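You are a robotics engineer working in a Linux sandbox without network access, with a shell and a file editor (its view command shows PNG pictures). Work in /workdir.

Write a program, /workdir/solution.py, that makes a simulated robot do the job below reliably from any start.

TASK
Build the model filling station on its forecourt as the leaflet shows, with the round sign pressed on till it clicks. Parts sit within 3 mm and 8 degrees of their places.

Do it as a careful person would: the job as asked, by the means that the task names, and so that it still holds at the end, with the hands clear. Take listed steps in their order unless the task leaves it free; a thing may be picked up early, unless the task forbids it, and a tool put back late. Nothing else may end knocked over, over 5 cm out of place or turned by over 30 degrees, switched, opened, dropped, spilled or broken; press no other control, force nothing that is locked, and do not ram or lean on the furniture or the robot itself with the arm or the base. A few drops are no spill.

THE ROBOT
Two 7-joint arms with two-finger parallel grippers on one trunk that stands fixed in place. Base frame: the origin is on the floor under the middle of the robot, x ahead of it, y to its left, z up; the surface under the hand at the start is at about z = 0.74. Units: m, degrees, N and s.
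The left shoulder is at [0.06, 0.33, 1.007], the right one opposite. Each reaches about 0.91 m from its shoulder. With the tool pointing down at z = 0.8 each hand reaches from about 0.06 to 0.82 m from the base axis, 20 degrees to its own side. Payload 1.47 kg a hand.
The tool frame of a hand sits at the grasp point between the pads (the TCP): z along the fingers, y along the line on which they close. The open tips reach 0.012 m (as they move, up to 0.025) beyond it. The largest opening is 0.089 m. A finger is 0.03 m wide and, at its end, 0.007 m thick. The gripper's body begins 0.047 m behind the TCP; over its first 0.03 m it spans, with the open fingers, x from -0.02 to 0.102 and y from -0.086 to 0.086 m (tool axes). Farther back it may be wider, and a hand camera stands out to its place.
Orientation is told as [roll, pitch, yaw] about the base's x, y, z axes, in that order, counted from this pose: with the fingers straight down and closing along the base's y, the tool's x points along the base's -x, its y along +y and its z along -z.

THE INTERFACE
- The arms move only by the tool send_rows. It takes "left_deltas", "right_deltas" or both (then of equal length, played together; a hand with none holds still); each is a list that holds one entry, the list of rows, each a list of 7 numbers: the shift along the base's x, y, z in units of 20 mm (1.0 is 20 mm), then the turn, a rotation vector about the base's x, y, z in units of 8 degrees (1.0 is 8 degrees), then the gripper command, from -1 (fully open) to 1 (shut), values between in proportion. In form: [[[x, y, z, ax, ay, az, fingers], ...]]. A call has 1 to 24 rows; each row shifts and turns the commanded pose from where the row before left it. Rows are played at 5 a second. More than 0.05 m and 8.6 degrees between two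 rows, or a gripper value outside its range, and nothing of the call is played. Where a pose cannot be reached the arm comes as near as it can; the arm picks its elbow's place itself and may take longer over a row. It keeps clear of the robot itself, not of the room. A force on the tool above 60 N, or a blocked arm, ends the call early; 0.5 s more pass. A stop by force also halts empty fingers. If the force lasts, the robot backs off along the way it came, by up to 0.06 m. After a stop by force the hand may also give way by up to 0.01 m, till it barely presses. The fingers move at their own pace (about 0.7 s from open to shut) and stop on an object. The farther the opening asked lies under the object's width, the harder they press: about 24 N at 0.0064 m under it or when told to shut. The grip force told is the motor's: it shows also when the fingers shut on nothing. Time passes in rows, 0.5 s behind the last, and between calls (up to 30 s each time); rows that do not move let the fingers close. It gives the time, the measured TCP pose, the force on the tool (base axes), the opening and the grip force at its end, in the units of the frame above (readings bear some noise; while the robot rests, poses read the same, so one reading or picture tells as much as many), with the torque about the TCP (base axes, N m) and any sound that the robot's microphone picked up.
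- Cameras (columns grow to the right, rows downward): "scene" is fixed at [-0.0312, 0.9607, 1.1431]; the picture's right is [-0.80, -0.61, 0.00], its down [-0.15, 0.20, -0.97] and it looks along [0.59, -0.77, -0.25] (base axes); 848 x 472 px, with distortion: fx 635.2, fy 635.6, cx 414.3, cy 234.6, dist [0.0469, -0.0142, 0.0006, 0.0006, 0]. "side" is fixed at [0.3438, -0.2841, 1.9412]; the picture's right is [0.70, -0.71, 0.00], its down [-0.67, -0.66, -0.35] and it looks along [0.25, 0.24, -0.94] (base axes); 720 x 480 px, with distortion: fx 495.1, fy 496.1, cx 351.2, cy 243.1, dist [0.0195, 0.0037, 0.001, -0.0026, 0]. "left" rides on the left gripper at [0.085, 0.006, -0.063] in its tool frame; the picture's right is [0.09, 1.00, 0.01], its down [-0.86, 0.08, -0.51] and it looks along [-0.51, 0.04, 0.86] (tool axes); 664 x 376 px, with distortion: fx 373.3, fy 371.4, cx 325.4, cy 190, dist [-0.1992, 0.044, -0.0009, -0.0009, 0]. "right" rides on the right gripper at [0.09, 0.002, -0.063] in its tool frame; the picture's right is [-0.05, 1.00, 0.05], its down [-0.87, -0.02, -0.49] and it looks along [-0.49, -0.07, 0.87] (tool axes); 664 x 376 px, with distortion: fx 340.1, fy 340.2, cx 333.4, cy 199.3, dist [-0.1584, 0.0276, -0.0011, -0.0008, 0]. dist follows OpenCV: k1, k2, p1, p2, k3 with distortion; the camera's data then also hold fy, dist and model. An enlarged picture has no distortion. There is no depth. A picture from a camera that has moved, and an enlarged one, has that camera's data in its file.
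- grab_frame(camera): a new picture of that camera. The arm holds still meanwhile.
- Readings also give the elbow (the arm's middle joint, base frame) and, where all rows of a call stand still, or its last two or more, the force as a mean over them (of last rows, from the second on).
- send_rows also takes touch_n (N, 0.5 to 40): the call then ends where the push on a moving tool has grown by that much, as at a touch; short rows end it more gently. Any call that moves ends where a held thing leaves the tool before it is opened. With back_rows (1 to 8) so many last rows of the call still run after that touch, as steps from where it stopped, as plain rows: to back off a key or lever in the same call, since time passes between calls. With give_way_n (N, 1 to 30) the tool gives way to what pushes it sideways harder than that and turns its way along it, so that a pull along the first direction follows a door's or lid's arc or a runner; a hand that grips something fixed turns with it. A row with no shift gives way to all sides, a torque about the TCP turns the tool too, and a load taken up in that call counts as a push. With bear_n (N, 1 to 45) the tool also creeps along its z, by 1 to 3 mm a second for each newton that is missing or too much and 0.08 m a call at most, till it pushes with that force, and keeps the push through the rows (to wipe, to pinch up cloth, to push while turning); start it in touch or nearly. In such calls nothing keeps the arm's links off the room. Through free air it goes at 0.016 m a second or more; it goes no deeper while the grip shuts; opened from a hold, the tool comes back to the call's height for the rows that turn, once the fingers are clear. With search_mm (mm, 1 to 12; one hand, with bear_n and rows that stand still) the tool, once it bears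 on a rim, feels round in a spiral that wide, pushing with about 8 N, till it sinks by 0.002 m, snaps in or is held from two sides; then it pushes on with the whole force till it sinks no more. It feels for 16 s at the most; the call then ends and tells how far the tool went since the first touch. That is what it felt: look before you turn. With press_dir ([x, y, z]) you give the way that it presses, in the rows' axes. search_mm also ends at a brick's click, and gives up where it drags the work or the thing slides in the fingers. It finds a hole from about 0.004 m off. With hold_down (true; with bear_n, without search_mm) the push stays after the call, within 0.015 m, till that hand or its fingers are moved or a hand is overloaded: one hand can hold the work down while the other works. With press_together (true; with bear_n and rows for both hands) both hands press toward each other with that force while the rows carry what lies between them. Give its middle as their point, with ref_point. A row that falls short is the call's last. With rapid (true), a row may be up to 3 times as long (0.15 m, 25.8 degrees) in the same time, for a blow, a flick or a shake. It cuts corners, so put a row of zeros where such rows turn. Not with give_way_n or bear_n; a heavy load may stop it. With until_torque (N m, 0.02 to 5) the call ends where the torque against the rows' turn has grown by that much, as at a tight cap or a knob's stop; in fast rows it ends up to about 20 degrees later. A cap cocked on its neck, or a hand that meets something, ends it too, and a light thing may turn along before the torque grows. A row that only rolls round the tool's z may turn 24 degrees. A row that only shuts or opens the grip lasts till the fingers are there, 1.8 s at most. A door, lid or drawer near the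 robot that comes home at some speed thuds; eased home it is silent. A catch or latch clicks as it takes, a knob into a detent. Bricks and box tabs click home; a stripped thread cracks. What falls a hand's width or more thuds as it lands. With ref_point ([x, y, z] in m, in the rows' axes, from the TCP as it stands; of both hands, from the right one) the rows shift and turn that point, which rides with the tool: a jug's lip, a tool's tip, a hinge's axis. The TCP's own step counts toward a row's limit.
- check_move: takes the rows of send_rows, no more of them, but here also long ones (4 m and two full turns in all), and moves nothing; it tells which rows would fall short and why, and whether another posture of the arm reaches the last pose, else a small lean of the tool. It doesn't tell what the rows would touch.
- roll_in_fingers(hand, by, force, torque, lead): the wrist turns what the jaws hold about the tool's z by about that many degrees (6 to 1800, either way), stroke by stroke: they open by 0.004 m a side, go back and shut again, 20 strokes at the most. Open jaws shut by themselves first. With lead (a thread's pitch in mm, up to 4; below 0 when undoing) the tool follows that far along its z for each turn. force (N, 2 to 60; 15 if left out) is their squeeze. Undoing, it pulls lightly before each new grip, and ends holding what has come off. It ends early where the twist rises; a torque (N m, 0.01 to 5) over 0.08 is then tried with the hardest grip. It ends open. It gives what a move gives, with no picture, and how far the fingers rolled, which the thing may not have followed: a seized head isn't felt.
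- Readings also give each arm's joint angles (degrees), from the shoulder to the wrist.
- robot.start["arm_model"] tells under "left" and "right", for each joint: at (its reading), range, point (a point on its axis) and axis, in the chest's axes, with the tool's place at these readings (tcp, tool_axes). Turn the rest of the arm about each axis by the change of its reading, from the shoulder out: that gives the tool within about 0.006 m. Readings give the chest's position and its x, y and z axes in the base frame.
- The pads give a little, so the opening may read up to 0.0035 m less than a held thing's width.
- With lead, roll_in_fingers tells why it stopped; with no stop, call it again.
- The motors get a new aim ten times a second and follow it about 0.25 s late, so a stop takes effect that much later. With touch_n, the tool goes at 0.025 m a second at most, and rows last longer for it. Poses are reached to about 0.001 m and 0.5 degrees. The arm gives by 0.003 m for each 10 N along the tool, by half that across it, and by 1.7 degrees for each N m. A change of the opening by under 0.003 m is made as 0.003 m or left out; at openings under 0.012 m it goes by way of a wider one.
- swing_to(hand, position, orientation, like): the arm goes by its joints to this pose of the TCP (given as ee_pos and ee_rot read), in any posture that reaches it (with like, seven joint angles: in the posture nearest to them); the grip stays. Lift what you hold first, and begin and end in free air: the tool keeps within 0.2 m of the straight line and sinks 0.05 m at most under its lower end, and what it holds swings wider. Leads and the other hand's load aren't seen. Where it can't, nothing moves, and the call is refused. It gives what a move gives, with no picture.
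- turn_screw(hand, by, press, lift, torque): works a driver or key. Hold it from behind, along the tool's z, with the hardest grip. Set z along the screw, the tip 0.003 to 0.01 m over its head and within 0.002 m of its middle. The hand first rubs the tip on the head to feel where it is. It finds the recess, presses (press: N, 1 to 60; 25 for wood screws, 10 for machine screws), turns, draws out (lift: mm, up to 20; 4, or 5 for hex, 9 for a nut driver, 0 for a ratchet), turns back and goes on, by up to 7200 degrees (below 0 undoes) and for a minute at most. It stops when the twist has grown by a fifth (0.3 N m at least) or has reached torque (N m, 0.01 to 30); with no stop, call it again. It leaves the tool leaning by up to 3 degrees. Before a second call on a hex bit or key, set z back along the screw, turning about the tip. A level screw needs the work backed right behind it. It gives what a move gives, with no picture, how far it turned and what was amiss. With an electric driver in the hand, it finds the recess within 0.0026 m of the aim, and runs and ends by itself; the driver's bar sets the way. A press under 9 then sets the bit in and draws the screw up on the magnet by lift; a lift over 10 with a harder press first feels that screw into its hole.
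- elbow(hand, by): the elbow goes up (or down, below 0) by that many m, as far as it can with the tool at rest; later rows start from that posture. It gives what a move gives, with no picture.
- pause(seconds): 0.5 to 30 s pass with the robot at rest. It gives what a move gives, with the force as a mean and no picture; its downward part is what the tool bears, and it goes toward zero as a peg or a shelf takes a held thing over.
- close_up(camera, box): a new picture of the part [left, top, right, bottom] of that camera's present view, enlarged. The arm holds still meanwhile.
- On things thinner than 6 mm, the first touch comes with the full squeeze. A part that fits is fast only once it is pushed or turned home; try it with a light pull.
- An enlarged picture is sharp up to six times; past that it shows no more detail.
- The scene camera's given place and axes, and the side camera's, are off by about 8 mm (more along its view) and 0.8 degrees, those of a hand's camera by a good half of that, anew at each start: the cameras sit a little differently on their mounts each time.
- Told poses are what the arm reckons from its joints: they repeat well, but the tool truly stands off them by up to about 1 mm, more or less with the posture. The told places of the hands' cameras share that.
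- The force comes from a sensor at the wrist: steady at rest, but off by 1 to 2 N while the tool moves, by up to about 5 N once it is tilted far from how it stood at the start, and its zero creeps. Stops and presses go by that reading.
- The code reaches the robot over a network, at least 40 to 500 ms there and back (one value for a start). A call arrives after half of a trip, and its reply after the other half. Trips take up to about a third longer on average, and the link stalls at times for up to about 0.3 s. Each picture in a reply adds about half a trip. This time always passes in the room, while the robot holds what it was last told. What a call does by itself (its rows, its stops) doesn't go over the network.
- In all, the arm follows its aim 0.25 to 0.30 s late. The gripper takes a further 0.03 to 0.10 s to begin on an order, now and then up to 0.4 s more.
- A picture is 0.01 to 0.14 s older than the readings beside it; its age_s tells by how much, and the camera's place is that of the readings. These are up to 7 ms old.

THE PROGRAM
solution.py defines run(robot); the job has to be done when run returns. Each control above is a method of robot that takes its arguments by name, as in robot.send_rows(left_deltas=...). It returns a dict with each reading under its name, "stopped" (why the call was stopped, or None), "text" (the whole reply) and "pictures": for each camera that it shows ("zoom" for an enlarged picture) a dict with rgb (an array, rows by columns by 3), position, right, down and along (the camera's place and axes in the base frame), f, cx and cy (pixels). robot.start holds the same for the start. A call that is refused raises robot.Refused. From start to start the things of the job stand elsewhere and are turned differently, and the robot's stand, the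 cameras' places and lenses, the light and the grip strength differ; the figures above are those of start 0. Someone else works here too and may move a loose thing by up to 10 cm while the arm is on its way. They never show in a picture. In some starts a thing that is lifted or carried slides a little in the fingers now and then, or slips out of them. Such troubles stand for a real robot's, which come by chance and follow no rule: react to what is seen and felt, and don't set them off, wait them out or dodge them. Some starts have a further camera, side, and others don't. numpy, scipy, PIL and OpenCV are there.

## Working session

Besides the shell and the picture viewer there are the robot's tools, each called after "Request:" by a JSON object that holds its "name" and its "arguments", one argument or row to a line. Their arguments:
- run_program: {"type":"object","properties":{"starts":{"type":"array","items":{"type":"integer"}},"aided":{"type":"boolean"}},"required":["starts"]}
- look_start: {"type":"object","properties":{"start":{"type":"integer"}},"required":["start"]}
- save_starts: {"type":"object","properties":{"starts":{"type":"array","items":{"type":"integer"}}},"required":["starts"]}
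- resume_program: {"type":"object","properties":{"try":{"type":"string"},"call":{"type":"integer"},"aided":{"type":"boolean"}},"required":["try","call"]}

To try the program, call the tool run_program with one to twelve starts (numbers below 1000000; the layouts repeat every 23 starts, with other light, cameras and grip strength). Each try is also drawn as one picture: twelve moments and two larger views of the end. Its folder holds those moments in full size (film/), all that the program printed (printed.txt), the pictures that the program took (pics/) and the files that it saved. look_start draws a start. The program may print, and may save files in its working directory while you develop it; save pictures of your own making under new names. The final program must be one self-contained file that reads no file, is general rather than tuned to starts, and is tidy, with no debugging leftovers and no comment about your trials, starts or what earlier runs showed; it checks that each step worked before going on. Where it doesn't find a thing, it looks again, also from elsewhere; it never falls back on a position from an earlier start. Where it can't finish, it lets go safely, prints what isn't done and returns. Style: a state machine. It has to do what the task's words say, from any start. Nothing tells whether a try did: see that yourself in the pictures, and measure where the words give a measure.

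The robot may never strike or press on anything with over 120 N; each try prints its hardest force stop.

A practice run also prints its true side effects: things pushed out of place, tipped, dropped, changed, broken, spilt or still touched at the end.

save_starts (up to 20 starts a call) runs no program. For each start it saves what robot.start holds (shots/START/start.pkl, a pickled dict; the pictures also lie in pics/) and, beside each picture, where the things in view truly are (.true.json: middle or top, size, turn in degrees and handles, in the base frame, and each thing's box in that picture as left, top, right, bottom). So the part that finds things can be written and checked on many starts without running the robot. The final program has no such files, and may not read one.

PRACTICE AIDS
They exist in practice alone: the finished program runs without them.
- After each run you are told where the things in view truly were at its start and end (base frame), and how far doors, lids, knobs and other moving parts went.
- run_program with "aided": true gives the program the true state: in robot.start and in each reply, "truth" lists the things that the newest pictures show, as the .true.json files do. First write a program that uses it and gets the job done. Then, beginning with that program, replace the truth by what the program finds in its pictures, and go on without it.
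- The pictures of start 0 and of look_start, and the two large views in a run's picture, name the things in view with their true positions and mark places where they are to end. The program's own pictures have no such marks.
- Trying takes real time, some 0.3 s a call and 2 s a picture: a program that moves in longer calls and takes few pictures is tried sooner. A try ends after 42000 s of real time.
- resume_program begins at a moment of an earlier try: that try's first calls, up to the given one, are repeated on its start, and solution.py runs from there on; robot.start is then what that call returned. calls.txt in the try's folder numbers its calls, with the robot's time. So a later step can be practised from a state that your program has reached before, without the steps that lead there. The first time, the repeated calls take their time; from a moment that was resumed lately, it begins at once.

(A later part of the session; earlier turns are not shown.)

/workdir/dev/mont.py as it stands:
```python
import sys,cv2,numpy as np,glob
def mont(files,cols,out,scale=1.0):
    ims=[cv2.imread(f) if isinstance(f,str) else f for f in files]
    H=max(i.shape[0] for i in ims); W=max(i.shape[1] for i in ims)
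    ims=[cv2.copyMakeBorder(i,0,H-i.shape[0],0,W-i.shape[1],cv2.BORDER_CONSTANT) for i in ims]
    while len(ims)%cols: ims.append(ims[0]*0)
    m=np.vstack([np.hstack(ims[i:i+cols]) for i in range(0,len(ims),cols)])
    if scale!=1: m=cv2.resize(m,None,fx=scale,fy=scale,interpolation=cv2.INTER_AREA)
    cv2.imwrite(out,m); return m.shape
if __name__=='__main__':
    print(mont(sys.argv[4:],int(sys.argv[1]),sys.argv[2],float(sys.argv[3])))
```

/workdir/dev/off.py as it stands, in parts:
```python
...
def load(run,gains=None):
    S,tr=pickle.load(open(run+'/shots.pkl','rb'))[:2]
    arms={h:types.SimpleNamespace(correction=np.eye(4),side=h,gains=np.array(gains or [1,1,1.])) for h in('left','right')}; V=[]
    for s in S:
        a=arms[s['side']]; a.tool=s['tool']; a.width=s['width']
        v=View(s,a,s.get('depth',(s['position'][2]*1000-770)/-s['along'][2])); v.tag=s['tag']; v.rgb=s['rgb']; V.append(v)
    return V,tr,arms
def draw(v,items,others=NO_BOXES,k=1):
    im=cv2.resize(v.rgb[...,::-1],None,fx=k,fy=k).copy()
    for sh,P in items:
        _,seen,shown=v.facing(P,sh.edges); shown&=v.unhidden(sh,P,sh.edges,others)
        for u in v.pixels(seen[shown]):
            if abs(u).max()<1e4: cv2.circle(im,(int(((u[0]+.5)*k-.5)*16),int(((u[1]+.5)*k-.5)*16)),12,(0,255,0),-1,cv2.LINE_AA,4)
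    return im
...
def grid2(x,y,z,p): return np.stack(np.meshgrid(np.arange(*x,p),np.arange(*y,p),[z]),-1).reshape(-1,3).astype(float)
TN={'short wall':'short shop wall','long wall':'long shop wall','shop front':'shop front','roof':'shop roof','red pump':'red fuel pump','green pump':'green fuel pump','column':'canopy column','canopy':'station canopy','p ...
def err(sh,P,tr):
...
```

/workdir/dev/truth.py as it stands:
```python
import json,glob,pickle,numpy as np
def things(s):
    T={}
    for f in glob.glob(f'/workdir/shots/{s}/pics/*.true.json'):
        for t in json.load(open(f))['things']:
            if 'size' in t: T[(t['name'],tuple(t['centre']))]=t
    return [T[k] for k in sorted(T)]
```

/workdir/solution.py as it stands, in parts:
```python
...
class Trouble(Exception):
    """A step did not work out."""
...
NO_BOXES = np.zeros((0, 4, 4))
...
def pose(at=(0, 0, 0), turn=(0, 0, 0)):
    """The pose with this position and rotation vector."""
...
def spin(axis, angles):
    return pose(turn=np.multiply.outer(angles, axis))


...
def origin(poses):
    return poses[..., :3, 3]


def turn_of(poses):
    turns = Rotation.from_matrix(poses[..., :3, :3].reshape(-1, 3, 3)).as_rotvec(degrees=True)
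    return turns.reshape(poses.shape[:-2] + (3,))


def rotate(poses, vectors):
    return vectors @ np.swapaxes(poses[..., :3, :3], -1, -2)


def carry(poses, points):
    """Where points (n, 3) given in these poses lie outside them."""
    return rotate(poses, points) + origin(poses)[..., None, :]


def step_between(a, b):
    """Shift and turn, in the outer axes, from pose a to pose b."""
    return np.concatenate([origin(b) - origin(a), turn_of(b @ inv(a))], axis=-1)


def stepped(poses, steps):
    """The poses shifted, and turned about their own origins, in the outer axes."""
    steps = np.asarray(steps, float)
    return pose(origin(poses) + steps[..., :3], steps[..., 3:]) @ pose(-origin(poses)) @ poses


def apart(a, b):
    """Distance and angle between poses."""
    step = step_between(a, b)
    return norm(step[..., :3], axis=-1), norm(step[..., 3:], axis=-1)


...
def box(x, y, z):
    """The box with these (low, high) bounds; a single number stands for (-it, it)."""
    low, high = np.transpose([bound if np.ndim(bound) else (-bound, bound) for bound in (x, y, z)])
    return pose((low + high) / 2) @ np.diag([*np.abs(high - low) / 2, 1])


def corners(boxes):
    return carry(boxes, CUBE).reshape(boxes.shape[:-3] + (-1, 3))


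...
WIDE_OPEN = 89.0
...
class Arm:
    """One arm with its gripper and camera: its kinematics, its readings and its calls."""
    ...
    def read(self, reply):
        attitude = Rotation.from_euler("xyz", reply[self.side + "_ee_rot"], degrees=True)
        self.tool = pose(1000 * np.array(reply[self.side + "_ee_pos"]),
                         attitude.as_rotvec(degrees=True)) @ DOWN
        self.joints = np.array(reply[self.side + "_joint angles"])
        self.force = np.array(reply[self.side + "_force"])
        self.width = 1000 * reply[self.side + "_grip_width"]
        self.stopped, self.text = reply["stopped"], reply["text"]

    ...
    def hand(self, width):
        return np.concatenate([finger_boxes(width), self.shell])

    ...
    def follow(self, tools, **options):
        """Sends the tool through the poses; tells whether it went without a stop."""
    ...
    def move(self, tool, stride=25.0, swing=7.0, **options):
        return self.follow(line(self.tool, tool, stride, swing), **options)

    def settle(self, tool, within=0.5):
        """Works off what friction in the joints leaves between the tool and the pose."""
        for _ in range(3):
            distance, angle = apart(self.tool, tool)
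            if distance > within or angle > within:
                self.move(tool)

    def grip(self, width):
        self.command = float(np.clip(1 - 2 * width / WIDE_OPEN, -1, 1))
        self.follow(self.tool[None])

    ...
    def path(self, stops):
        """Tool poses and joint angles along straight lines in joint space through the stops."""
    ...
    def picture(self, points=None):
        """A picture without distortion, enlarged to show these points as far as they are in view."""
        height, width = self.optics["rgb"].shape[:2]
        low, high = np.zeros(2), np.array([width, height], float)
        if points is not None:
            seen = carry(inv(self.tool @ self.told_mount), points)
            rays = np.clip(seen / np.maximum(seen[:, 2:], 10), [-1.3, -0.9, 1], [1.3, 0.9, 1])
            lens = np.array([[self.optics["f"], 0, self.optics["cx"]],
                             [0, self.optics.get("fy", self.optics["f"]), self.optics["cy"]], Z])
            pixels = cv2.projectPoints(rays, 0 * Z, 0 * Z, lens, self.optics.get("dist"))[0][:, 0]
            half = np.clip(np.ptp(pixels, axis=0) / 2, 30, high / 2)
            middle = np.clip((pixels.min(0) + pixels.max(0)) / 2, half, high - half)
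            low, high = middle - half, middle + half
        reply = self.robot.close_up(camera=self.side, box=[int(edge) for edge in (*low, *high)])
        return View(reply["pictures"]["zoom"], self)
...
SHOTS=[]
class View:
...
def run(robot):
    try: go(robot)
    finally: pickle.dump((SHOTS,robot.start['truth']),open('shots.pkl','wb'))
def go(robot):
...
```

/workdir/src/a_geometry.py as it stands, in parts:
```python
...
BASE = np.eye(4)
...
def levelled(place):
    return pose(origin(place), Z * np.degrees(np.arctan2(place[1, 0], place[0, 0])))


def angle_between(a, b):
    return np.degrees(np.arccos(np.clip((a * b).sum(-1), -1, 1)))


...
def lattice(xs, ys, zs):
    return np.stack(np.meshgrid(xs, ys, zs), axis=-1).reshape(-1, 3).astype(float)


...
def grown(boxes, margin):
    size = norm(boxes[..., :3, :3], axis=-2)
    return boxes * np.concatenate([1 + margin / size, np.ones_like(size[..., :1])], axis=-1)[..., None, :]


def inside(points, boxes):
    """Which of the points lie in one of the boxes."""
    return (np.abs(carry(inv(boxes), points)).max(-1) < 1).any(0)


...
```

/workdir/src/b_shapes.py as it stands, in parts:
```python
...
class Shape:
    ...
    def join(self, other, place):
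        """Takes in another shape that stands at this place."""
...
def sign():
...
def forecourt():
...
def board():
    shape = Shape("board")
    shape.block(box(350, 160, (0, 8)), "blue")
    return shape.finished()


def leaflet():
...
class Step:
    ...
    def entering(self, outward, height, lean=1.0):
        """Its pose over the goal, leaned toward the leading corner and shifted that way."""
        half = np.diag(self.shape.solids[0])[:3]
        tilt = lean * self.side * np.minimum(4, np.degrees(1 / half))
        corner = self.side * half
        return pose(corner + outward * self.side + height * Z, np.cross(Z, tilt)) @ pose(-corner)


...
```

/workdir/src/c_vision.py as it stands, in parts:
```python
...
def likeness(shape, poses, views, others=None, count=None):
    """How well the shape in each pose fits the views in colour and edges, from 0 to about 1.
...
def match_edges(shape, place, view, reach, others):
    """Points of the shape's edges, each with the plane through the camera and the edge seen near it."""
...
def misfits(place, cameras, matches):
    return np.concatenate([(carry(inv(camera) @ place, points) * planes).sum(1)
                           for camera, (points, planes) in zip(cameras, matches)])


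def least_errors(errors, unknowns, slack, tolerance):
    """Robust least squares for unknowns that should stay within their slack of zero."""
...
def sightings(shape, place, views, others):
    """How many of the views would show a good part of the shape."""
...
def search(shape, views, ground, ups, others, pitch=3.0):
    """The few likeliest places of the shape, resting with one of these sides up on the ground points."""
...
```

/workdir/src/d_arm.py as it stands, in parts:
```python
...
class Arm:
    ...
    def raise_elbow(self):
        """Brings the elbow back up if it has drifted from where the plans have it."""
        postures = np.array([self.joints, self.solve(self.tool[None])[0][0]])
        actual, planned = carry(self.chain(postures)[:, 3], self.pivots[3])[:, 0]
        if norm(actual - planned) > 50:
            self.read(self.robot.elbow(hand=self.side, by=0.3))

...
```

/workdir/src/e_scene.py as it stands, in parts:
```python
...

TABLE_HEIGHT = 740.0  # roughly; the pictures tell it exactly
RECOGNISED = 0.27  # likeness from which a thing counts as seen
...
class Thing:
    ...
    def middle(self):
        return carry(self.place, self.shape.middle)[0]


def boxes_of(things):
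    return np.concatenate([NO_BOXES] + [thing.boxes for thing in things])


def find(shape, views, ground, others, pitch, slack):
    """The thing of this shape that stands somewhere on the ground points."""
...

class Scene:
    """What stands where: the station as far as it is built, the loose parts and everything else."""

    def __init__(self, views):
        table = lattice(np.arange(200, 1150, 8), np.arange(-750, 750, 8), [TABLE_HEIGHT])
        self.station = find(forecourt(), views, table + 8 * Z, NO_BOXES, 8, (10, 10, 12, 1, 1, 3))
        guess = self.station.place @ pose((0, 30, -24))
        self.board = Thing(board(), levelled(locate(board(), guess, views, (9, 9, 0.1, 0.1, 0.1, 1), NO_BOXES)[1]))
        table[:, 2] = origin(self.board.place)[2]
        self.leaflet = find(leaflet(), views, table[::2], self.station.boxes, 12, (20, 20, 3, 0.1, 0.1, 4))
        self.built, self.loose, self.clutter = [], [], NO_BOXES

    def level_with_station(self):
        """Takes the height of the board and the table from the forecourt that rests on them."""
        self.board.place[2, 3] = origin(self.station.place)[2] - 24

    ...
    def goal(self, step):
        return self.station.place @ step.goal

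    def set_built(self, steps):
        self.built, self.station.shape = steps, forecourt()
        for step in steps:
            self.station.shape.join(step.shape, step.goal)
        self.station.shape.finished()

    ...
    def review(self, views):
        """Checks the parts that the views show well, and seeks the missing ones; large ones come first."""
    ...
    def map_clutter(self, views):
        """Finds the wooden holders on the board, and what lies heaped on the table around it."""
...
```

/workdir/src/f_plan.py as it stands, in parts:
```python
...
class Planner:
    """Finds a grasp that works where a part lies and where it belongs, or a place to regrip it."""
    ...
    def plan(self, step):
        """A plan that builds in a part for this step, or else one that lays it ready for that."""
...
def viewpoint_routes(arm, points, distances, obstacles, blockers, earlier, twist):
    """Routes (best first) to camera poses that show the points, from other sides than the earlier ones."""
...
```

```bash
cd /workdir && cat > src/g_job.py <<'E'


# ---------------------------------------------------------------------------- the job

MOST_SETBACKS = 12
MOST_TRIES = 9  # at one step of the leaflet
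ALIGNED = (2, 2, 0.4, 0.05, 0.05, 0.4)  # slack of the station between two looks at it


class Builder:
    """The state machine: each state does one step of the job and returns the next state."""

    def __init__(self, robot):
        self.robot = robot
        self.arms = [Arm(robot, "left"), Arm(robot, "right")]
        self.scene = self.planner = self.plan = None
        self.held = None  # the held part's pose in the tool frame
        self.clicked = False
        self.setbacks, self.misses, self.tries = 0, 0, dict.fromkeys(STEPS, 0)

    def run(self):
        state = self.unfold
        while state:
            try:
                state = state()
            except (Trouble, self.robot.Refused) as trouble:
                print(f"{state.__name__}: {trouble}")
                self.setbacks += 1
                state = self.recover if self.setbacks <= MOST_SETBACKS else self.give_up
                if self.setbacks > MOST_SETBACKS + 1:
                    break
        undone = [step.shape.name for step in STEPS if not self.scene or step not in self.scene.built]
        undone += ["click of the sign"] * (not self.clicked)
        print("Not done: " + ", ".join(undone) if undone else "The filling station is built.")

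    # ---- moving and looking

    def other(self, arm):
        return self.arms[arm is self.arms[0]]

    def nearest(self, point):
        return min(self.arms, key=lambda arm: norm(arm.shoulder - point))

    def surroundings(self, arm):
        if self.scene is None:
            return np.concatenate([[box((200, 2000), 2000, (0, TABLE_HEIGHT + 275))], self.other(arm).boxes])
        return np.concatenate([self.scene.obstacles(), self.scene.clutter, self.scene.floor, self.other(arm).boxes])

    def drive(self, arm, route):
        if route is None:
            raise Trouble(f"the {arm.side} hand has no free way")
        if not arm.follow(route):
            raise Trouble(arm.stopped)
        arm.raise_elbow()
        distance, angle = apart(arm.tool, route[-1])
        if distance > 8 or angle > 4:
            raise Trouble(f"the {arm.side} hand fell short")

    def travel(self, arm, goal):
        self.drive(arm, arm.route(goal, arm.riding, self.surroundings(arm)))

    def park(self, arm):
        if max(apart(arm.tool, arm.home)) > 10:
            self.travel(arm, arm.home)

    def look(self, arm, points, count, distances, earlier=(), twist=0.0, enlarged=False):
        """Up to so many views of the points from different sides."""
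        views, obstacles = [], self.surroundings(arm)
        things = [self.scene.station, self.scene.leaflet, *self.scene.loose]
        blockers = np.concatenate([boxes_of(things), self.other(arm).boxes])
        blockers = blockers[[not inside(points.mean(0)[None], piece[None])[0] for piece in blockers]]
        for _ in range(count):
            cameras = [*earlier, *(view.camera for view in views)]
            for route in viewpoint_routes(arm, points, distances, obstacles, blockers, cameras, twist):
                self.drive(arm, route)
                views.append(arm.picture(points, enlarged))
                break
        return views

    def look_alone(self, arm, points, count, distances, **options):
        self.park(self.other(arm))
        views = self.look(arm, points, count, distances, **options)
        if len(views) < 2:
            raise Trouble("there is no place to look from")
        return views

    # ---- getting to know the scene

    def unfold(self):
        for arm in self.arms:
            arm.move(pose(Z * max(0, origin(arm.home)[2] - origin(arm.tool)[2])) @ arm.tool)
        for arm in self.arms:
            arm.unfold()
        return self.orient

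    def orient(self):
        """Finds the forecourt, its board and the leaflet from high above."""
        views = []
        for arm in self.arms:
            self.park(self.other(arm))
            for (x, y, z), roll in (((540, 0.7, 1300), 0), ((620, 0.3, 1280), -90)):
                at = [x, y * arm.shoulder[1], z] + min(self.setbacks, 2) * RANDOM.uniform(-30, 30, 3) * [1, 1, 0]
                roll = roll or 90 * (np.sign(arm.shoulder[1]) - 1)
                self.travel(arm, pose(at, roll * Z) @ spin(X, 180) @ inv(arm.mount))
                views.append(arm.picture(np.array([[at[0], at[1], TABLE_HEIGHT]])))
        self.scene = Scene(views)
        return self.calibrate

    def calibrate(self):
        """Works out from views of the forecourt how each hand's camera truly sits, and its white."""
        station, places = self.scene.station, []
        top = lattice([-140, 0, 140], [-85, 85], [6])
        for arm in self.arms[::-1]:
            views = self.look_alone(arm, carry(station.place, top), 5, (260, 320, 380), twist=0.4)
            places.append(calibrated(arm, station, views))
        station.place = levelled(stepped(places[0], step_between(*places) / 2))
        self.scene.level_with_station()
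        self.planner = Planner(self.arms, self.scene)
        return self.survey

    def survey(self):
        """Looks over the whole board and the table in front of it."""
        scene, views = self.scene, []
        spots = [(-265, 100), (-265, -120), (265, 100), (265, -120)]
        if self.setbacks:
            spots = [(-60, 0), (90, 0), *(spots + RANDOM.uniform(-60, 60, (4, 2)))]
        patches = [carry(scene.station.place, lattice([x - 60, x, x + 60], [y - 60, y, y + 60], [20])) for x, y in spots]
        for points in sorted(patches, key=lambda points: self.nearest(points.mean(0)).side):
            views += self.look_alone(self.nearest(points.mean(0)), points, 3, (260, 320, 380))
        scene.review(views)
        scene.map_clutter(views)
        return self.choose

    # ---- one step of the leaflet

    def choose(self):
        """Has a close look at the next part and its neighbours, and plans how to take it."""
        scene = self.scene
        step = next((step for step in STEPS if step not in scene.built), None)
        if step is None:
            return self.inspect
        self.tries[step] += 1
        if self.tries[step] > MOST_TRIES:
            return self.give_up
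        for looked in (False, True):
            things = [thing for thing in scene.loose if thing.shape is step.shape]
            if not things:
                raise Trouble(f"the {step.shape.name} is not to be seen")
            if not looked:
                points = carry(things[0].place, step.shape.spots[:30, 0] + step.shape.spots[:30, 1])
                scene.review(self.look_alone(self.nearest(things[0].middle), points, 3, (210, 260, 320, 400)))
        self.plan = self.planner.plan(step)
        return self.approach

    def approach(self):
        """Brings the open hand over the part, and makes sure that it is still there."""
        arm, thing = self.plan.arm, self.plan.thing
        self.park(self.other(arm))
        arm.grip(min(self.plan.width + TAKING, WIDE_OPEN))
        self.travel(arm, thing.place @ self.plan.grasp @ HOVER)
        views, others = [arm.picture(thing.middle[None])], self.scene.obstacles(thing)
        if sightings(thing.shape, thing.place, views, others):
            score, place = locate(thing.shape, thing.place, views, (2, 2, 0.3, 0.2, 0.2, 2), others)
            distance, angle = apart(place, thing.place)
            if score < RECOGNISED or distance > 4 or angle > 7:
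                return self.choose
            thing.place = place
        return self.take

    def take(self):
        arm, thing = self.plan.arm, self.plan.thing
        tool = thing.place @ self.plan.grasp
        arm.move(tool @ HOVER)
        if not arm.move(tool, 4, touch_n=4) and apart(arm.tool, tool)[0] > 2.5:
            raise Trouble(f"the hand met something on its way to the {thing.shape.name}")
        arm.settle(tool)
        arm.grip(0)
        if not self.grips():
            raise Trouble(f"the {thing.shape.name} is not between the fingers")
        self.scene.loose.remove(thing)
        self.hold(inv(self.plan.grasp))
        if not arm.move(LIFT @ arm.tool, 4):
            raise Trouble(arm.stopped)
        self.misses = 0
        return self.bring

    def grips(self):
        return abs(self.plan.arm.width - self.plan.width) < 4

    def hold(self, held):
        self.held = held
        self.plan.arm.load = NO_BOXES if held is None else held @ self.plan.thing.shape.solids

    def tool_at(self, outward, height, lean=1.0):
        """Where the tool is with the held part on its way into its seat."""
        step = self.plan.step
        return self.scene.goal(step) @ step.entering(outward, height, lean) @ inv(self.held)

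    def offset(self):
        """Where the leading corner of the held part is, counted from where it belongs."""
        step = self.plan.step
        corner = step.side * np.diag(step.shape.solids[0])[:3]
        return carry(inv(self.scene.goal(step)) @ self.plan.arm.tool @ self.held, corner)[0] - corner

    def bring(self):
        self.travel(self.plan.arm, self.tool_at(10, self.plan.step.depth + 10))
        return self.aim

    def second_view(self, place, earlier):
        """What the free hand sees of the part at this place and of the station under it."""
        shape, station = self.plan.step.shape, self.scene.station
        points = carry(place, shape.spots[:40, 0] + shape.spots[:40, 1])
        around = carry(self.scene.goal(self.plan.step), lattice([-70, 70], [-50, 50], [0]))
        around[:, 2] = origin(station.place)[2]
        helper = self.other(self.plan.arm)
        views = self.look(helper, np.concatenate([points, around]), 1, (280, 350, 430), [earlier], enlarged=True)
        return views

    def register(self, own, seconds, others):
        """Places the station by the working hand's view, and the other views by the station."""
        station = self.scene.station
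        score, place = locate(station.shape, station.place, [own], ALIGNED, others)
        if score < RECOGNISED:
            raise Trouble("the forecourt is not where it was")
        station.place = place
        for view in seconds:
            score, seen = locate(station.shape, place, [view], (2, 2, 1.5, 0.1, 0.1, 0.3), others)
            if score > RECOGNISED:
                view.told = place @ inv(seen) @ view.told
        return [own, *seconds]

    def aim(self):
        """Measures how the part sits in the fingers and where its seat is."""
        arm, step, scene = self.plan.arm, self.plan.step, self.scene
        if not self.grips():
            raise Trouble(f"the {step.shape.name} has slipped out")
        views = [arm.picture(origin(scene.goal(step))[None])]
        if step in STEPS:
            seconds = self.second_view(arm.tool @ self.held, views[0].camera)
            views = self.register(views[0], seconds, np.concatenate([arm.boxes, boxes_of(scene.loose)]))
        others = np.concatenate([scene.obstacles(), arm.tool @ arm.hand(arm.width + 2)])
        play = step.shape.play
        found = [locate(step.shape, arm.tool @ self.held, views, (slide, 1, slide, play, 1.5 * slide, play), others, arm.tool)
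                 for slide in (1.5, 7)]
        score, place = found[found[1][0] > found[0][0] + 0.06]
        if score < RECOGNISED:
            raise Trouble(f"the {step.shape.name} is not to be seen in the hand")
        self.hold(inv(arm.tool) @ place)
        return self.lean_in if any(step.lead) else self.lower

    def sink(self, height, force, stride=1.0):
        """Lowers the held part to this height over its place, or till it bears with this force."""
        arm = self.plan.arm
        if self.offset()[2] > height:
            arm.move(pose((height - self.offset()[2]) * Z) @ arm.tool, stride, touch_n=force)
        if not self.grips():
            raise Trouble(f"the {self.plan.step.shape.name} has slipped out")

    def lean_in(self):
        """Dips one corner into the socket, slides it home and stands the part up."""
        arm, step = self.plan.arm, self.plan.step
        inward = -1.4 - 0.5 * self.misses
        arm.move(self.tool_at(4, step.depth + 2.5), 4)
        arm.move(self.tool_at(inward, step.depth + 2.5), 1, touch_n=2.5)
        if not arm.stopped:
            arm.settle(self.tool_at(inward, step.depth + 2.5), 0.35)
        self.sink(step.depth - 3, 2, 0.7)
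        slide = rotate(self.scene.goal(step), (0.8 * step.side - self.offset()) * [1, 1, 0])
        arm.follow(pose(np.outer(np.minimum(np.arange(1, 14) / 10, 1), slide)) @ arm.tool,
                   bear_n=3, give_way_n=2, press_dir=[0, 0, -1])
        if self.offset()[2] > step.depth - 2.5:
            return self.missed
        arm.move(pose(rotate(self.scene.goal(step), self.offset() * [1, 1, 0]).clip(-0.7, 0.7))
                 @ self.tool_at(0, self.offset()[2], lean=0), swing=1.5)
        return self.seat

    def lower(self):
        tool = self.tool_at(0, self.plan.step.depth + 3)
        self.plan.arm.move(tool, 4)
        self.plan.arm.settle(tool, 0.35)
        return self.seat

    def seat(self):
        """Presses the part down, giving way to the sides, till it is at the bottom of its seat."""
        arm, step = self.plan.arm, self.plan.step
        self.sink(-3 if step.depth else -12, 4)
        if self.offset()[2] > 1.2 and step.depth:
            arm.follow(np.tile(arm.tool, (8, 1, 1)), bear_n=7, give_way_n=1.5, press_dir=[0, 0, -1])
        if self.offset()[2] > (step.depth - 1 if step.clicks else 2.2) and step.depth:
            return self.missed
        return self.let_go

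    def missed(self):
        self.misses += 1
        self.plan.arm.move(pose(Z * (self.plan.step.depth + 10 - self.offset()[2])) @ self.plan.arm.tool, 3)
        if self.misses > 2:
            raise Trouble(f"the {self.plan.step.shape.name} does not go in")
        self.plan.arm.move(self.tool_at(10, self.plan.step.depth + 10), 4)
        return self.aim

    def let_go(self):
        arm, thing = self.plan.arm, self.plan.thing
        thing.place = self.scene.goal(self.plan.step)
        arm.grip(self.plan.width + LETTING_GO)
        self.hold(None)
        self.scene.loose.append(thing)
        arm.move(arm.tool @ HOVER, 5)
        return self.check if self.plan.step in STEPS else self.choose

    def check(self):
        """Makes sure that the part stands in its place."""
        arm, thing, step, scene = self.plan.arm, self.plan.thing, self.plan.step, self.scene
        own, helper = arm.picture(thing.middle[None]), self.other(arm)
        seconds = [helper.picture(corners(grown(thing.boxes, 45)), True)] if max(apart(helper.tool, helper.home)) > 10 else []
        views = self.register(own, seconds, np.concatenate([arm.boxes, boxes_of(scene.loose)]))
        others = np.concatenate([scene.obstacles(thing), arm.boxes])
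        score, thing.place = locate(step.shape, scene.goal(step), views, (1.5, 1.5, 1.5, 1.5, 1.5, 2), others)
        distance, angle = apart(pose(thing.middle) @ thing.place @ pose(), pose(thing.middle) @ thing.place)
        distance = norm(thing.middle - carry(scene.goal(step), step.shape.middle)[0])
        angle = apart(thing.place, scene.goal(step))[1]
        if score < RECOGNISED:
            raise Trouble(f"the {step.shape.name} is not in its place")
        if step.clicks or distance < 2.2 and angle < 5:
            scene.loose.remove(thing)
            scene.set_built(scene.built + [step])
            if step.clicks:
                return self.press
        return self.choose

    def press(self):
        return self.choose

    def inspect(self):
        return self.finish

    def finish(self):
        for arm in self.arms:
            self.park(arm)

    # ---- when something goes wrong

    def recover(self):
        if self.planner is None:
            self.scene = None
            return self.orient
        return self.give_up

    def give_up(self):
        return self.finish


def run(robot):
    Builder(robot).run()
E
python3 - <<'E'
s=open('/workdir/src/e_scene.py').read()
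s=s.replace('''class Scene:''','''def calibrated(arm, station, views):
    """Corrects the arm's camera by these views of the forecourt, and tells where they put it."""
    shape, place = station.shape, station.place
    seen = [max((locate(shape, place, [view], (spread, spread, spread, 0.7, 0.7, 1.5), NO_BOXES)
                 for spread in (5, 9, 14)), key=lambda pair: pair[0])[1] for view in views]
    for reach in (6, 2, 0.8, 0.6, 0.5):
        matches = [match_edges(shape, where, view, min(reach, 0.8), NO_BOXES) for where, view in zip(seen, views)]
        cameras = np.array([view.camera for view in views])
        steps = least_errors(lambda steps: misfits(stepped(place, steps[:6]), cameras @ pose(steps[6:9], steps[9:]), matches),
                             np.zeros(12), (20, 20, 20, 0.01, 0.01, 5, 10, 10, 10, 2, 2, 2), reach / 3)
        place, arm.correction = stepped(place, steps[:6]), arm.correction @ pose(steps[6:9], steps[9:])
        if reach < 1:
            seen = [place] * len(views)
    if np.median([likeness(shape, place[None], [view], NO_BOXES) for view in views]) < 0.5:
        arm.correction = BASE
        raise Trouble(f"the views of the {arm.side} camera do not agree")
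    plaster = carry(place, lattice(np.arange(50, 140, 5), np.arange(-40, 20, 5), [0]))
    pixels = [np.int32(view.pixels(carry(inv(view.camera), plaster))).clip(0, view.size - 1) for view in views]
    white = np.median(np.concatenate([view.rgb[at[:, 1], at[:, 0]] for view, at in zip(views, pixels)]), axis=0)
    arm.gains = white.mean() / white
    return place


class Scene:''')
open('/workdir/src/e_scene.py','w').write(s)
E
cat > dev/hook.py <<'E'


# ============================ dev hooks
import pickle,time,traceback,os
np.set_printoptions(suppress=True,linewidth=200)
LOG=open('log.txt','w'); SHOTS=[]; TRUTH={}; NOW=['',0,None]; T0=time.time()
def log(*a): print(*a,file=LOG,flush=True)
def r1(x,n=1): return np.round(x,n).tolist()
def pp(P): return f"{r1(origin(P))} {r1(Rotation.from_matrix(P[:3,:3]).as_euler('xyz',degrees=True))}"
class Spy:
    def __init__(s,r): s.r=r; s.start=r.start; s.Refused=r.Refused; s.t=0; s.truth(r.start)
    def truth(s,rep):
        new=[t for t in rep.get('truth') or [] if 'size' in t]
        for t in new:
            same=[k for k in TRUTH if k[0]==t['name']]; cap=2 if t['name'] in('short shop wall','canopy column') else 1
            c=np.array(t['centre']); near=sorted(same,key=lambda k:norm(np.array(TRUTH[k]['centre'])-c))
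            key=near[0] if near and (len(same)>=cap or norm(np.array(TRUTH[near[0]]['centre'])-c)<.011) else (t['name'],len(same))
            TRUTH[key]=t
    def __getattr__(s,n):
        def f(**k):
            rep=getattr(s.r,n)(**k); NOW[1]+=1; s.t=rep.get('time_s',s.t); s.truth(rep); h='left' if 'left_deltas' in k or k.get('hand')=='left' else 'right'
            if n!='close_up':
                ex=[l for l in rep['text'].split('\n') if not l.startswith(('left_','right_','chest','time_s','stopped','truth')) and l.strip()]
                B=NOW[2]; off=''
                if B and B.held is not None and B.plan.arm.side==h and NOW[0] not in('take','bring'):
                    B.plan.arm.read(rep); G=B.scene.goal(B.plan.step); off=f"off {r1(B.offset())} {r1(turn_of(inv(G)@B.plan.arm.tool@B.held))} F {r1(np.array(rep[h+'_force'])@G[:3,:3])}"
                log(f"   #{NOW[1]} t{s.t} {n} {h[0]}",len(k.get(h+'_deltas',[[]])[0]),{a:b for a,b in k.items() if a.endswith('_n')} or '',off or f"F {rep[h+'_force']}",'w',round(rep[h+'_grip_width']*1000,1),(rep['stopped'] or '')[:110],str(ex)[:200] if ex else '')
            return rep
        return f
_vi=View.__init__
def vi(s,p,arm,depth):
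    _vi(s,p,arm,depth); s.n=len(SHOTS); B=NOW[2]
    SHOTS.append(dict(p,side=arm.side,tool=arm.tool,width=arm.width,joints=arm.joints,tag=NOW[0],depth=depth,correction=arm.correction,gains=arm.gains,call=NOW[1],truth=list(TRUTH.values())))
    log(f'   picture {s.n} {arm.side}')
View.__init__=vi
_loc=locate
def locate(shape,guess,views,slack,others,axes=BASE):
    s,P=_loc(shape,guess,views,slack,others,axes)
    if NOW[0] in('approach','aim','check','inspect','press'):
        d=pose(carry(guess,shape.middle)[0]-origin(axes))@axes; d=inv(d)@P@inv(guess)@d
        log(f'   locate {shape.name} {[v.n for v in views]} {s:.2f} {pp(d)}'); CALLS.append((NOW[0],shape.name,[st.shape.name for st in NOW[2].scene.built],guess,[(v.n,v.told) for v in views],slack,others,axes,s,P))
    return s,P
CALLS=[]
_adopt=Scene.adopt
def adopt(s,guesses,views):
    old=list(s.loose); _adopt(s,guesses,views)
    for t in s.loose:
        if t not in old: log(f'   adopt {t.shape.name} {likeness(t.shape,t.place[None],views,s.obstacles(t))[0]:.2f} {pp(t.place)}')
Scene.adopt=adopt
def wrap(name):
    f=getattr(Builder,name)
    def g(s):
        NOW[0]=name; NOW[2]=s; log(f'== {name} call {NOW[1]} real {time.time()-T0:.0f}')
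        if name in('choose','approach','bring','aim','press','inspect','recover','survey'):
            rs=[a.robot for a in s.arms]; pl=s.planner; rb=s.robot; s.robot=None; s.planner=None
            for a in s.arms: a.robot=None
            os.makedirs('st',exist_ok=True); dump((name,s,STEPS),f'st/{NOW[1]}.pkl')
            for a in s.arms: a.robot=rb
            s.robot=rb; s.planner=pl
        if STOP(s,name): return None
        try: nxt=f(s)
        except Exception as e: log('!!',repr(e)); raise
        if name=='choose' and nxt==s.approach:
            p=s.plan; tl=lambda P:round(angle_between((P@p.grasp)[:3,2],-Z))
            log(f"   PLAN {p.step.shape.name} {p.arm.side} w{p.width} tilt {tl(p.thing.place)}/{tl(s.scene.goal(p.step))} {pp(p.grasp)} {'' if p.step in STEPS else 'STAGE'}")
        if name=='calibrate': log('   cal',[pp(a.correction) for a in s.arms],pp(s.scene.station.place),'leaflet',pp(inv(s.scene.station.place)@s.scene.leaflet.place),'board',pp(inv(s.scene.station.place)@s.scene.board.place))
        return nxt
    g.__name__=name; setattr(Builder,name,g)
class Pk(pickle.Pickler):
    def persistent_id(s,o): return o.__name__ if isinstance(o,type) and o.__name__ in('Builder','Arm','Scene','Thing','Shape','Step','Plan') else None
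def flat(o,memo):
    if id(o) in memo: return memo[id(o)]
    n=type(o).__name__
    if n=='Step' and o in STEPS: return ('@step',STEPS.index(o))
    if n=='Shape': return ('@shape',o.name)
    if n in('Builder','Arm','Scene','Thing','Step','Plan'):
        r=memo[id(o)]={'@':n}; r.update({k:flat(v,memo) for k,v in vars(o).items() if k!='optics'})
        if n=='Arm': r['optics']={**o.optics,'rgb':np.zeros(o.optics['rgb'].shape[:2]+(0,))}
        return r
    if isinstance(o,list): return [flat(x,memo) for x in o]
    if isinstance(o,dict): return {'@':'dict','items':[(flat(k,memo),flat(v,memo)) for k,v in o.items()]}
    return o
def dump(x,f): pickle.dump((x[0],flat(x[1],{})),open(f,'wb'))
def unflat(o,memo):
    if isinstance(o,tuple) and len(o)==2 and isinstance(o[0],str) and o[0][0]=='@':
        return STEPS[o[1]] if o[0]=='@step' else {**{s.shape.name:s.shape for s in STEPS},'forecourt':forecourt(),'board':board(),'leaflet':leaflet()}[o[1]]
    if isinstance(o,list): return [unflat(x,memo) for x in o]
    if isinstance(o,dict) and '@' in o:
        if id(o) in memo: return memo[id(o)]
        if o['@']=='dict': return {unflat(k,memo):unflat(v,memo) for k,v in o['items']}
        c=globals()[o['@']]; r=memo[id(o)]=c.__new__(c); r.__dict__.update({k:unflat(v,memo) for k,v in o.items() if k!='@'}); return r
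    return o
def restore(f,robot=None):
    name,o=pickle.load(open(f,'rb')); B=unflat(o,{}); B.robot=robot
    for a in B.arms: a.robot=robot
    B.scene.set_built(B.scene.built); B.planner=Planner(B.arms,B.scene); return name,B
for _n in STATES: wrap(_n)
def run(robot):
    spy=Spy(robot); B=None
    try:
        if RESUME:
            name,B=restore(RESUME,spy); NOW[1]=int(os.path.basename(RESUME)[:-4]); B.unfold=getattr(B,name)
        else: B=Builder(spy)
        B.run()
    except Exception: print(traceback.format_exc()[-900:]); log(traceback.format_exc())
    finally:
        pickle.dump((SHOTS,list(TRUTH.values()),CALLS,{k:v for k,v in robot.start.items() if k!='pictures'}|{'pictures':{h:robot.start['pictures'][h] for h in('left','right') if h in robot.start.get('pictures',{})}}),open('shots.pkl','wb'))
        print(f'robot {spy.t:.0f} s real {time.time()-T0:.0f} s calls {NOW[1]} pics {len(SHOTS)}')
E
cat > dev/build.py <<'E'
"""build.py [final] [stop=expr] [resume=path]"""
import sys,glob,re
src=''.join(open(f).read() for f in sorted(glob.glob('/workdir/src/*.py')))
o=dict(a.split('=',1) if '=' in a else (a,1) for a in sys.argv[1:])
if 'final' not in o:
    g=open('/workdir/src/g_job.py').read()
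    states=[n for n in re.findall(r'    def (\w+)\(self\):',g) if re.search(r'self\.%s\b(?!\()'%n,g)]
    src+=f"\nSTATES={states}\nRESUME={o.get('resume')!r}\nSTOP=lambda s,name:{o.get('stop','False')}\n"+open('/workdir/dev/hook.py').read()
    if 'extra' in o: src+=open(o['extra']).read()
open('/workdir/solution.py','w').write(src); compile(src,'s','exec'); print(len(src.splitlines()),'lines')
E
python3 dev/build.py "stop=name=='choose'"; grep STATES= solution.py
```

```text
1734 lines
STATES=['unfold', 'orient', 'calibrate', 'survey', 'choose', 'approach', 'take', 'bring', 'aim', 'lean_in', 'lower', 'seat', 'missed', 'let_go', 'check', 'press', 'inspect', 'finish', 'recover', 'give_up']
```

Request:
{"name": "run_program", "arguments": {
  "starts": [0,4],
  "aided": true
}}

```text
start 0: the program ran to its end; ended at 351 s after 120 calls; force stops 0; side effects: none; picture: runs/020_start0/film.png
truly, at the start (base frame, m): shop front middle [0.762, 0.267, 0.786], turned 94.0 degrees; long shop wall middle [0.657, 0.26, 0.786], turned -86.0 degrees; short shop wall middle [0.706, 0.304, 0.786], turned -176.0 degrees; short shop wall middle [0.726, 0.23, 0.786], turned -177.0 degrees; shop roof middle [0.545, 0.312, 0.757], turned 87.0 degrees; red fuel pump middle [0.668, -0.205, 0.777], turned 118.0 degrees; green fuel pump middle [0.674, -0.259, 0.777], turned -28.0 degrees; canopy column middle [0.786, -0.204, 0.798], turned 90.0 degrees; canopy column middle [0.781, -0.237, 0.798], turned 16.0 degrees; station canopy middle [0.605, -0.296, 0.754], turned 138.0 degrees; sign pole middle [0.81, -0.296, 0.798], turned 96.0 degrees; model taxi middle [0.406, 0.304, 0.756], turned -155.0 degrees; round sign middle [0.622, -0.224, 0.754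], turned -103.0 degrees; plaster forecourt middle [0.626, -0.005, 0.758], turned -86.0 degrees; blue project board middle [0.656, -0.003, 0.75], turned -86.0 degrees
truly, at the end (base frame, m): shop front middle [0.762, 0.267, 0.786], turned 94.0 degrees; long shop wall middle [0.657, 0.26, 0.786], turned -86.0 degrees; short shop wall middle [0.706, 0.304, 0.786], turned -176.0 degrees; short shop wall middle [0.726, 0.23, 0.786], turned -177.0 degrees; shop roof middle [0.545, 0.312, 0.757], turned 87.0 degrees; red fuel pump middle [0.668, -0.205, 0.777], turned 118.0 degrees; green fuel pump middle [0.674, -0.259, 0.777], turned -28.0 degrees; canopy column middle [0.786, -0.204, 0.798], turned 90.0 degrees; canopy column middle [0.781, -0.237, 0.798], turned 16.0 degrees; station canopy middle [0.605, -0.296, 0.754], turned 138.0 degrees; sign pole middle [0.81, -0.296, 0.798], turned 96.0 degrees; model taxi middle [0.406, 0.304, 0.756], turned -155.0 degrees; round sign middle [0.622, -0.224, 0.754], turned -103.0 degrees
orient: the leaflet is not to be seen
orient: the right hand has no free way
orient: the right hand has no free way
orient: the left hand has no free way
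orient: the right hand has no free way
orient: the right hand has no free way
orient: the leaflet is not to be seen
orient: the right hand has no free way
orient: the left hand has no free way
orient: the right hand has no free way
orient: the leaflet is not to be seen
orient: the left hand has no free way
orient: the leaflet is not to be seen
Not done: short wall, short wall, long wall, shop front, roof, red pump, green pump, column, column, canopy, pole, sign, taxi, click of the sign
robot 351 s real 257 s calls 120 pics 28

start 4: the program ran to its end; ended at 120 s after 47 calls; force stops 0; side effects: none; picture: runs/020_start4/film.png
truly, at the start (base frame, m): shop front middle [0.588, -0.257, 0.779], turned -103.0 degrees; long shop wall middle [0.486, -0.233, 0.779], turned -103.0 degrees; short shop wall middle [0.554, -0.286, 0.779], turned 5.0 degrees; short shop wall middle [0.566, -0.197, 0.779], turned -24.0 degrees; shop roof middle [0.681, -0.367, 0.751], turned 79.0 degrees; red fuel pump middle [0.686, 0.245, 0.771], turned -105.0 degrees; green fuel pump middle [0.684, 0.206, 0.771], turned -163.0 degrees; canopy column middle [0.624, 0.227, 0.792], turned -14.0 degrees; canopy column middle [0.596, 0.26, 0.792], turned -166.0 degrees; station canopy middle [0.843, 0.276, 0.747], turned 11.0 degrees; sign pole middle [0.642, 0.327, 0.791], turned -101.0 degrees; model taxi middle [0.849, -0.268, 0.75], turned 53.0 degrees; round sign middle [0.685, 0.3, 0.748], turned -80.0 degrees; club t-shirt middle [0.4, 0.021, 0.77], its own corners (two of the hem, then the upper outer ends) [[0.424, 0.099, 0.735], [0.423, 0.017, 0.735], [0.301, 0.025, 0.736], [0.479, 0.064, 0.738]], the middle of its top edge [0.328, -0.058, 0.735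], 17% lying open; model filling station leaflet middle [0.501, 0.407, 0.866], turned 77.0 degrees
truly, at the end (base frame, m): shop front middle [0.588, -0.257, 0.779], turned -103.0 degrees; long shop wall middle [0.486, -0.233, 0.779], turned -103.0 degrees; short shop wall middle [0.554, -0.286, 0.779], turned 5.0 degrees; short shop wall middle [0.566, -0.197, 0.779], turned -24.0 degrees; shop roof middle [0.681, -0.367, 0.751], turned 79.0 degrees; red fuel pump middle [0.686, 0.245, 0.771], turned -105.0 degrees; green fuel pump middle [0.684, 0.206, 0.771], turned -163.0 degrees; canopy column middle [0.624, 0.227, 0.792], turned -14.0 degrees; canopy column middle [0.596, 0.26, 0.792], turned -166.0 degrees; station canopy middle [0.843, 0.276, 0.747], turned 11.0 degrees; sign pole middle [0.642, 0.327, 0.791], turned -101.0 degrees; model taxi middle [0.849, -0.268, 0.75], turned 53.0 degrees; round sign middle [0.685, 0.3, 0.748], turned -80.0 degrees; model filling station leaflet middle [0.501, 0.407, 0.866], turned 77.0 degrees
orient: the leaflet is not to be seen
orient: the right hand has no free way
orient: the left hand has no free way
orient: the left hand has no free way
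orient: the left hand has no free way
orient: the left hand has no free way
orient: the left hand has no free way
orient: the left hand has no free way
orient: the left hand has no free way
orient: the leaflet is not to be seen
orient: the left hand has no free way
orient: the left hand has no free way
orient: the left hand has no free way
Not done: short wall, short wall, long wall, shop front, roof, red pump, green pump, column, column, canopy, pole, sign, taxi, click of the sign
robot 120 s real 97 s calls 47 pics 10
```

```bash
cd /workdir && python3 - <<'E'
import sys,pickle; sys.path.insert(0,'dev')
from mont import mont
ims=[]
for r in('020_start0','020_start4'):
    S=pickle.load(open(f'runs/{r}/shots.pkl','rb'))[0]; ims+=[s['rgb'][...,::-1] for s in S[:4]]
mont(ims,4,'tmp/m.png',.72)
E
head -30 runs/020_start0/log.txt
```

```text
== unfold call 0 real 0
   #1 t2.0 send_rows l 5  F [0.1, 0.1, 0.0] w 88.9  ["left joints allow a turn about the tool's z of: [310.0, -40.0]"]
   #2 t4.0 send_rows r 5  F [0.3, 0.0, -0.2] w 88.9  ["right joints allow a turn about the tool's z of: [340.0, -60.0]"]
   #3 t8.3 swing_to l 0  F [0.2, 0.6, -0.4] w 88.9  
   #4 t10.8 swing_to r 0  F [0.1, 0.1, -0.2] w 88.9  
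   #5 t13.2 swing_to r 0  F [0.1, 0.0, -0.3] w 88.9  
== orient call 5 real 9
   #6 t18.5 send_rows l 21  F [0.3, 0.2, -0.2] w 88.9  ["left joints allow a turn about the tool's z of: [290.0, -60.0]"]
   #7 t19.9 elbow l 0  F [0.3, 0.3, -0.2] w 88.9  ['left hand out of reach, approached as far as the arm can: row 1']
   picture 0 left
   #9 t25.9 send_rows l 21  F [0.0, -0.1, -0.3] w 88.9  ["left joints allow a turn about the tool's z of: [200.0, -150.0]"]
   #10 t27.3 elbow l 0  F [0.0, 0.1, -0.2] w 88.9  ['left hand out of reach, approached as far as the arm can: row 1']
   picture 1 left
   #12 t31.7 send_rows l 13  F [-0.1, -0.1, -0.3] w 88.9  ["left joints allow a turn about the tool's z of: [180.0, -230.0]"]
   #13 t35.2 send_rows l 12  F [0.0, 0.2, 0.1] w 88.9  ["left joints allow a turn about the tool's z of: [240.0, -280.0]"]
   #14 t36.5 elbow l 0  F [0.1, 0.2, -0.3] w 88.9  ['left hand out of reach, approached as far as the arm can: row 1']
   #15 t42.0 send_rows r 22  F [-0.2, -0.2, 0.1] w 88.9  ["right joints allow a turn about the tool's z of: [70.0, -290.0]"]
   #16 t43.3 elbow r 0  F [-0.1, -0.1, 0.0] w 88.9  ['right hand out of reach, approached as far as the arm can: row 1']
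   picture 2 right
   #18 t49.2 send_rows r 20  F [-0.1, 0.1, -0.2] w 88.9  ["right joints allow a turn about the tool's z of: [140.0, -200.0]"]
   picture 3 right
!! Trouble('the leaflet is not to be seen')
== recover call 19 real 40
== orient call 19 real 40
   #20 t58.0 send_rows r 13  F [-0.5, 0.3, -0.3] w 88.9  ["right joints allow a turn about the tool's z of: [230.0, -180.0]"]
   #21 t61.6 send_rows r 13  F [-0.3, -0.1, 0.1] w 88.9  ["right joints allow a turn about the tool's z of: [280.0, -240.0]"]
   #22 t66.9 send_rows l 21  F [0.1, 0.3, -0.3] w 88.9  ["left joints allow a turn about the tool's z of: [300.0, -60.0]"]
   #23 t68.9 elbow l 0  F [0.2, 0.2, -0.1] w 88.9  ['left hand out of reach, approached as far as the arm can: row 1']
   picture 4 left
   #25 t74.7 send_rows l 20  F [0.0, 0.4, -0.2] w 88.9  ["left joints allow a turn about the tool's z of: [200.0, -150.0]"]
```

View /workdir/tmp/m.png

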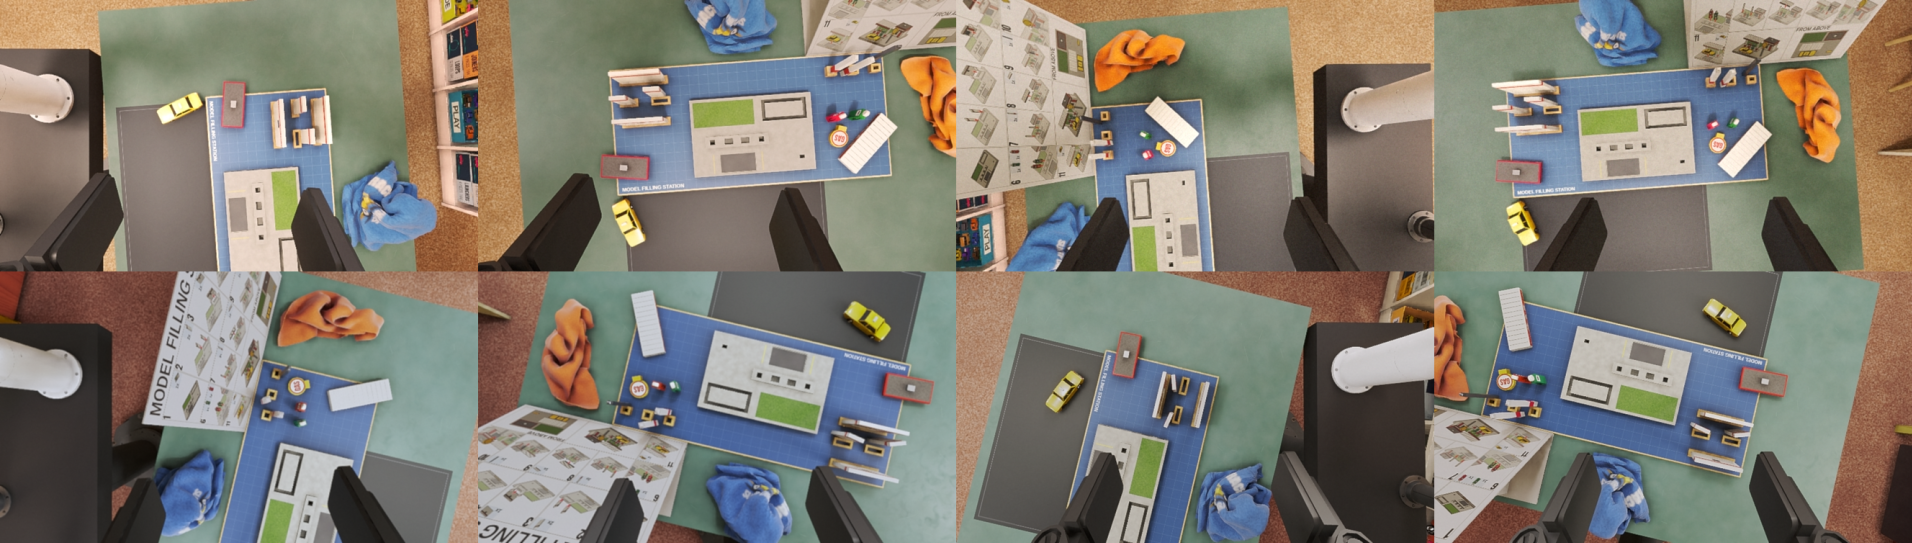

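```bash
cd /workdir && python3 - <<'E'
s=open('dev/off.py').read()
s+='''
def load2(run):
    S,tr,calls,start=pickle.load(open(glob.glob('/workdir/runs/'+run)[0]+'/shots.pkl','rb'))
    class L(dict):
        def __missing__(d,i):
            s=S[i]; a=types.SimpleNamespace(correction=s['correction'],side=s['side'],gains=s['gains'],tool=s['tool'],width=s['width'])
            v=d[i]=View(s,a,s['depth']); v.tag=s['tag']; v.n=i; return v
    return L(),S,tr,calls,start
def trueF(tr):
    f=[t for t in tr if t['name']=='plaster forecourt'][0]; return pose(np.array(f['centre'])*1000+[0,0,6],Z*f['yaw'])
'''
open('dev/off.py','w').write(s)
E
cat > tmp/t10.py <<'E'
exec(open('/workdir/dev/off.py').read())
ims=[]
for run in('020_start0','020_start4'):
    V,S,tr,_,_=load2(run); vs=[V[i] for i in range(4)]; FC=forecourt(); LF=leaflet()
    table = lattice(np.arange(200, 1150, 8), np.arange(-750, 750, 8), [740])
    t0=time.time(); st=find(FC,vs,table+8*Z,NO_BOXES,8,(10,10,12,1,1,3)); print(pp(st.place),time.time()-t0)
    L=st.place@pose((366,188,-24)); print(likeness(LF,L[None],vs,NO_BOXES),[likeness(LF,L[None],[v],NO_BOXES).round(2) for v in vs],len(LF.spots),len(LF.edges))
    s,P=locate(LF,L,vs,(20,20,3,.1,.1,4),NO_BOXES); print(s,pp(inv(L)@P))
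    table[:,2]=L[2,3]
    for p in search(LF,vs,table[::2],[Z],st.boxes,12): s,P=locate(LF,p,vs,(20,20,3,.1,.1,4),NO_BOXES); print(round(s,2),pp(inv(L)@p),pp(inv(L)@P))
    ims+=[draw(v,[(LF,L),(FC,st.place)]) for v in vs]
mont(ims,4,'tmp/m.png',.72)
E
python3 tmp/t10.py
```

```text
[627.2  -3.3 764.3] [  0.    0.  -85.7] 2.9534146785736084
[0.] [array([0.]), array([0.]), array([0.]), array([0.])] 50 160
0.0 [ 0.1  2.8 -5.5] [-0.  -0.   0.6]
0.0 [-171.  -315.1    4.5] [   0.     0.  -178.6] [-170.6 -313.3    4.7] [   0.     0.  -178.9]
0.0 [7.9 2.1 4.5] [ 0.   0.  -0.9] [8.1 2.8 2.3] [-0.  -0.  -0.6]
0.0 [87.7 -3.9  4.5] [ 0.   0.  -0.9] [87.  -4.5  1.7] [-0.  -0.1 -1. ]
0.0 [-123.1 -318.6    4.5] [   0.     0.  -178.6] [-123.1 -318.3    4.7] [   0.     0.  -178.6]
0.0 [-660.6 -318.6    4.5] [   0.     0.  -178.6] [-656.9 -314.8    9.9] [  -0.    0. -179.]
0.0 [-736.1  113.7    4.5] [  0.    0.  149.5] [-734.4  114.7    4.8] [ -0.   -0.  149.5]
[692.5  -7.2 751.9] [ 0.   0.  76.8] 3.008418321609497
[0.] [array([0.]), array([0.]), array([0.]), array([0.])] 50 160
0.0 [-2.  -3.7 -0.4] [ 0.   0.  -1.9]
0.0 [-6.2  5.9  4.5] [0.  0.  0.7] [-8.8  0.7  6.6] [ 0.   0.  -1.4]
0.0 [85.   2.6  4.5] [0.  0.  0.7] [87.6  8.6  0.4] [-0.  -0.   2.4]
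0.0 [-62.5   0.9   4.5] [0.  0.  0.7] [-61.2   1.4   3.5] [-0.  -0.   1.6]
0.0 [ -5.  140.7   4.5] [  0.    0.  178.4] [ -7.1 141.6   4.7] [  0.   -0.  179.6]
0.0 [ 9.1 57.2  4.5] [0.  0.  9.8] [ 9.1 55.4  5. ] [ 0.  -0.   8.8]
-0.0 [-144.1   -1.8    4.5] [0.  0.  0.7] [-145.2   -1.8    1.9] [ 0.  -0.   1.1]
```

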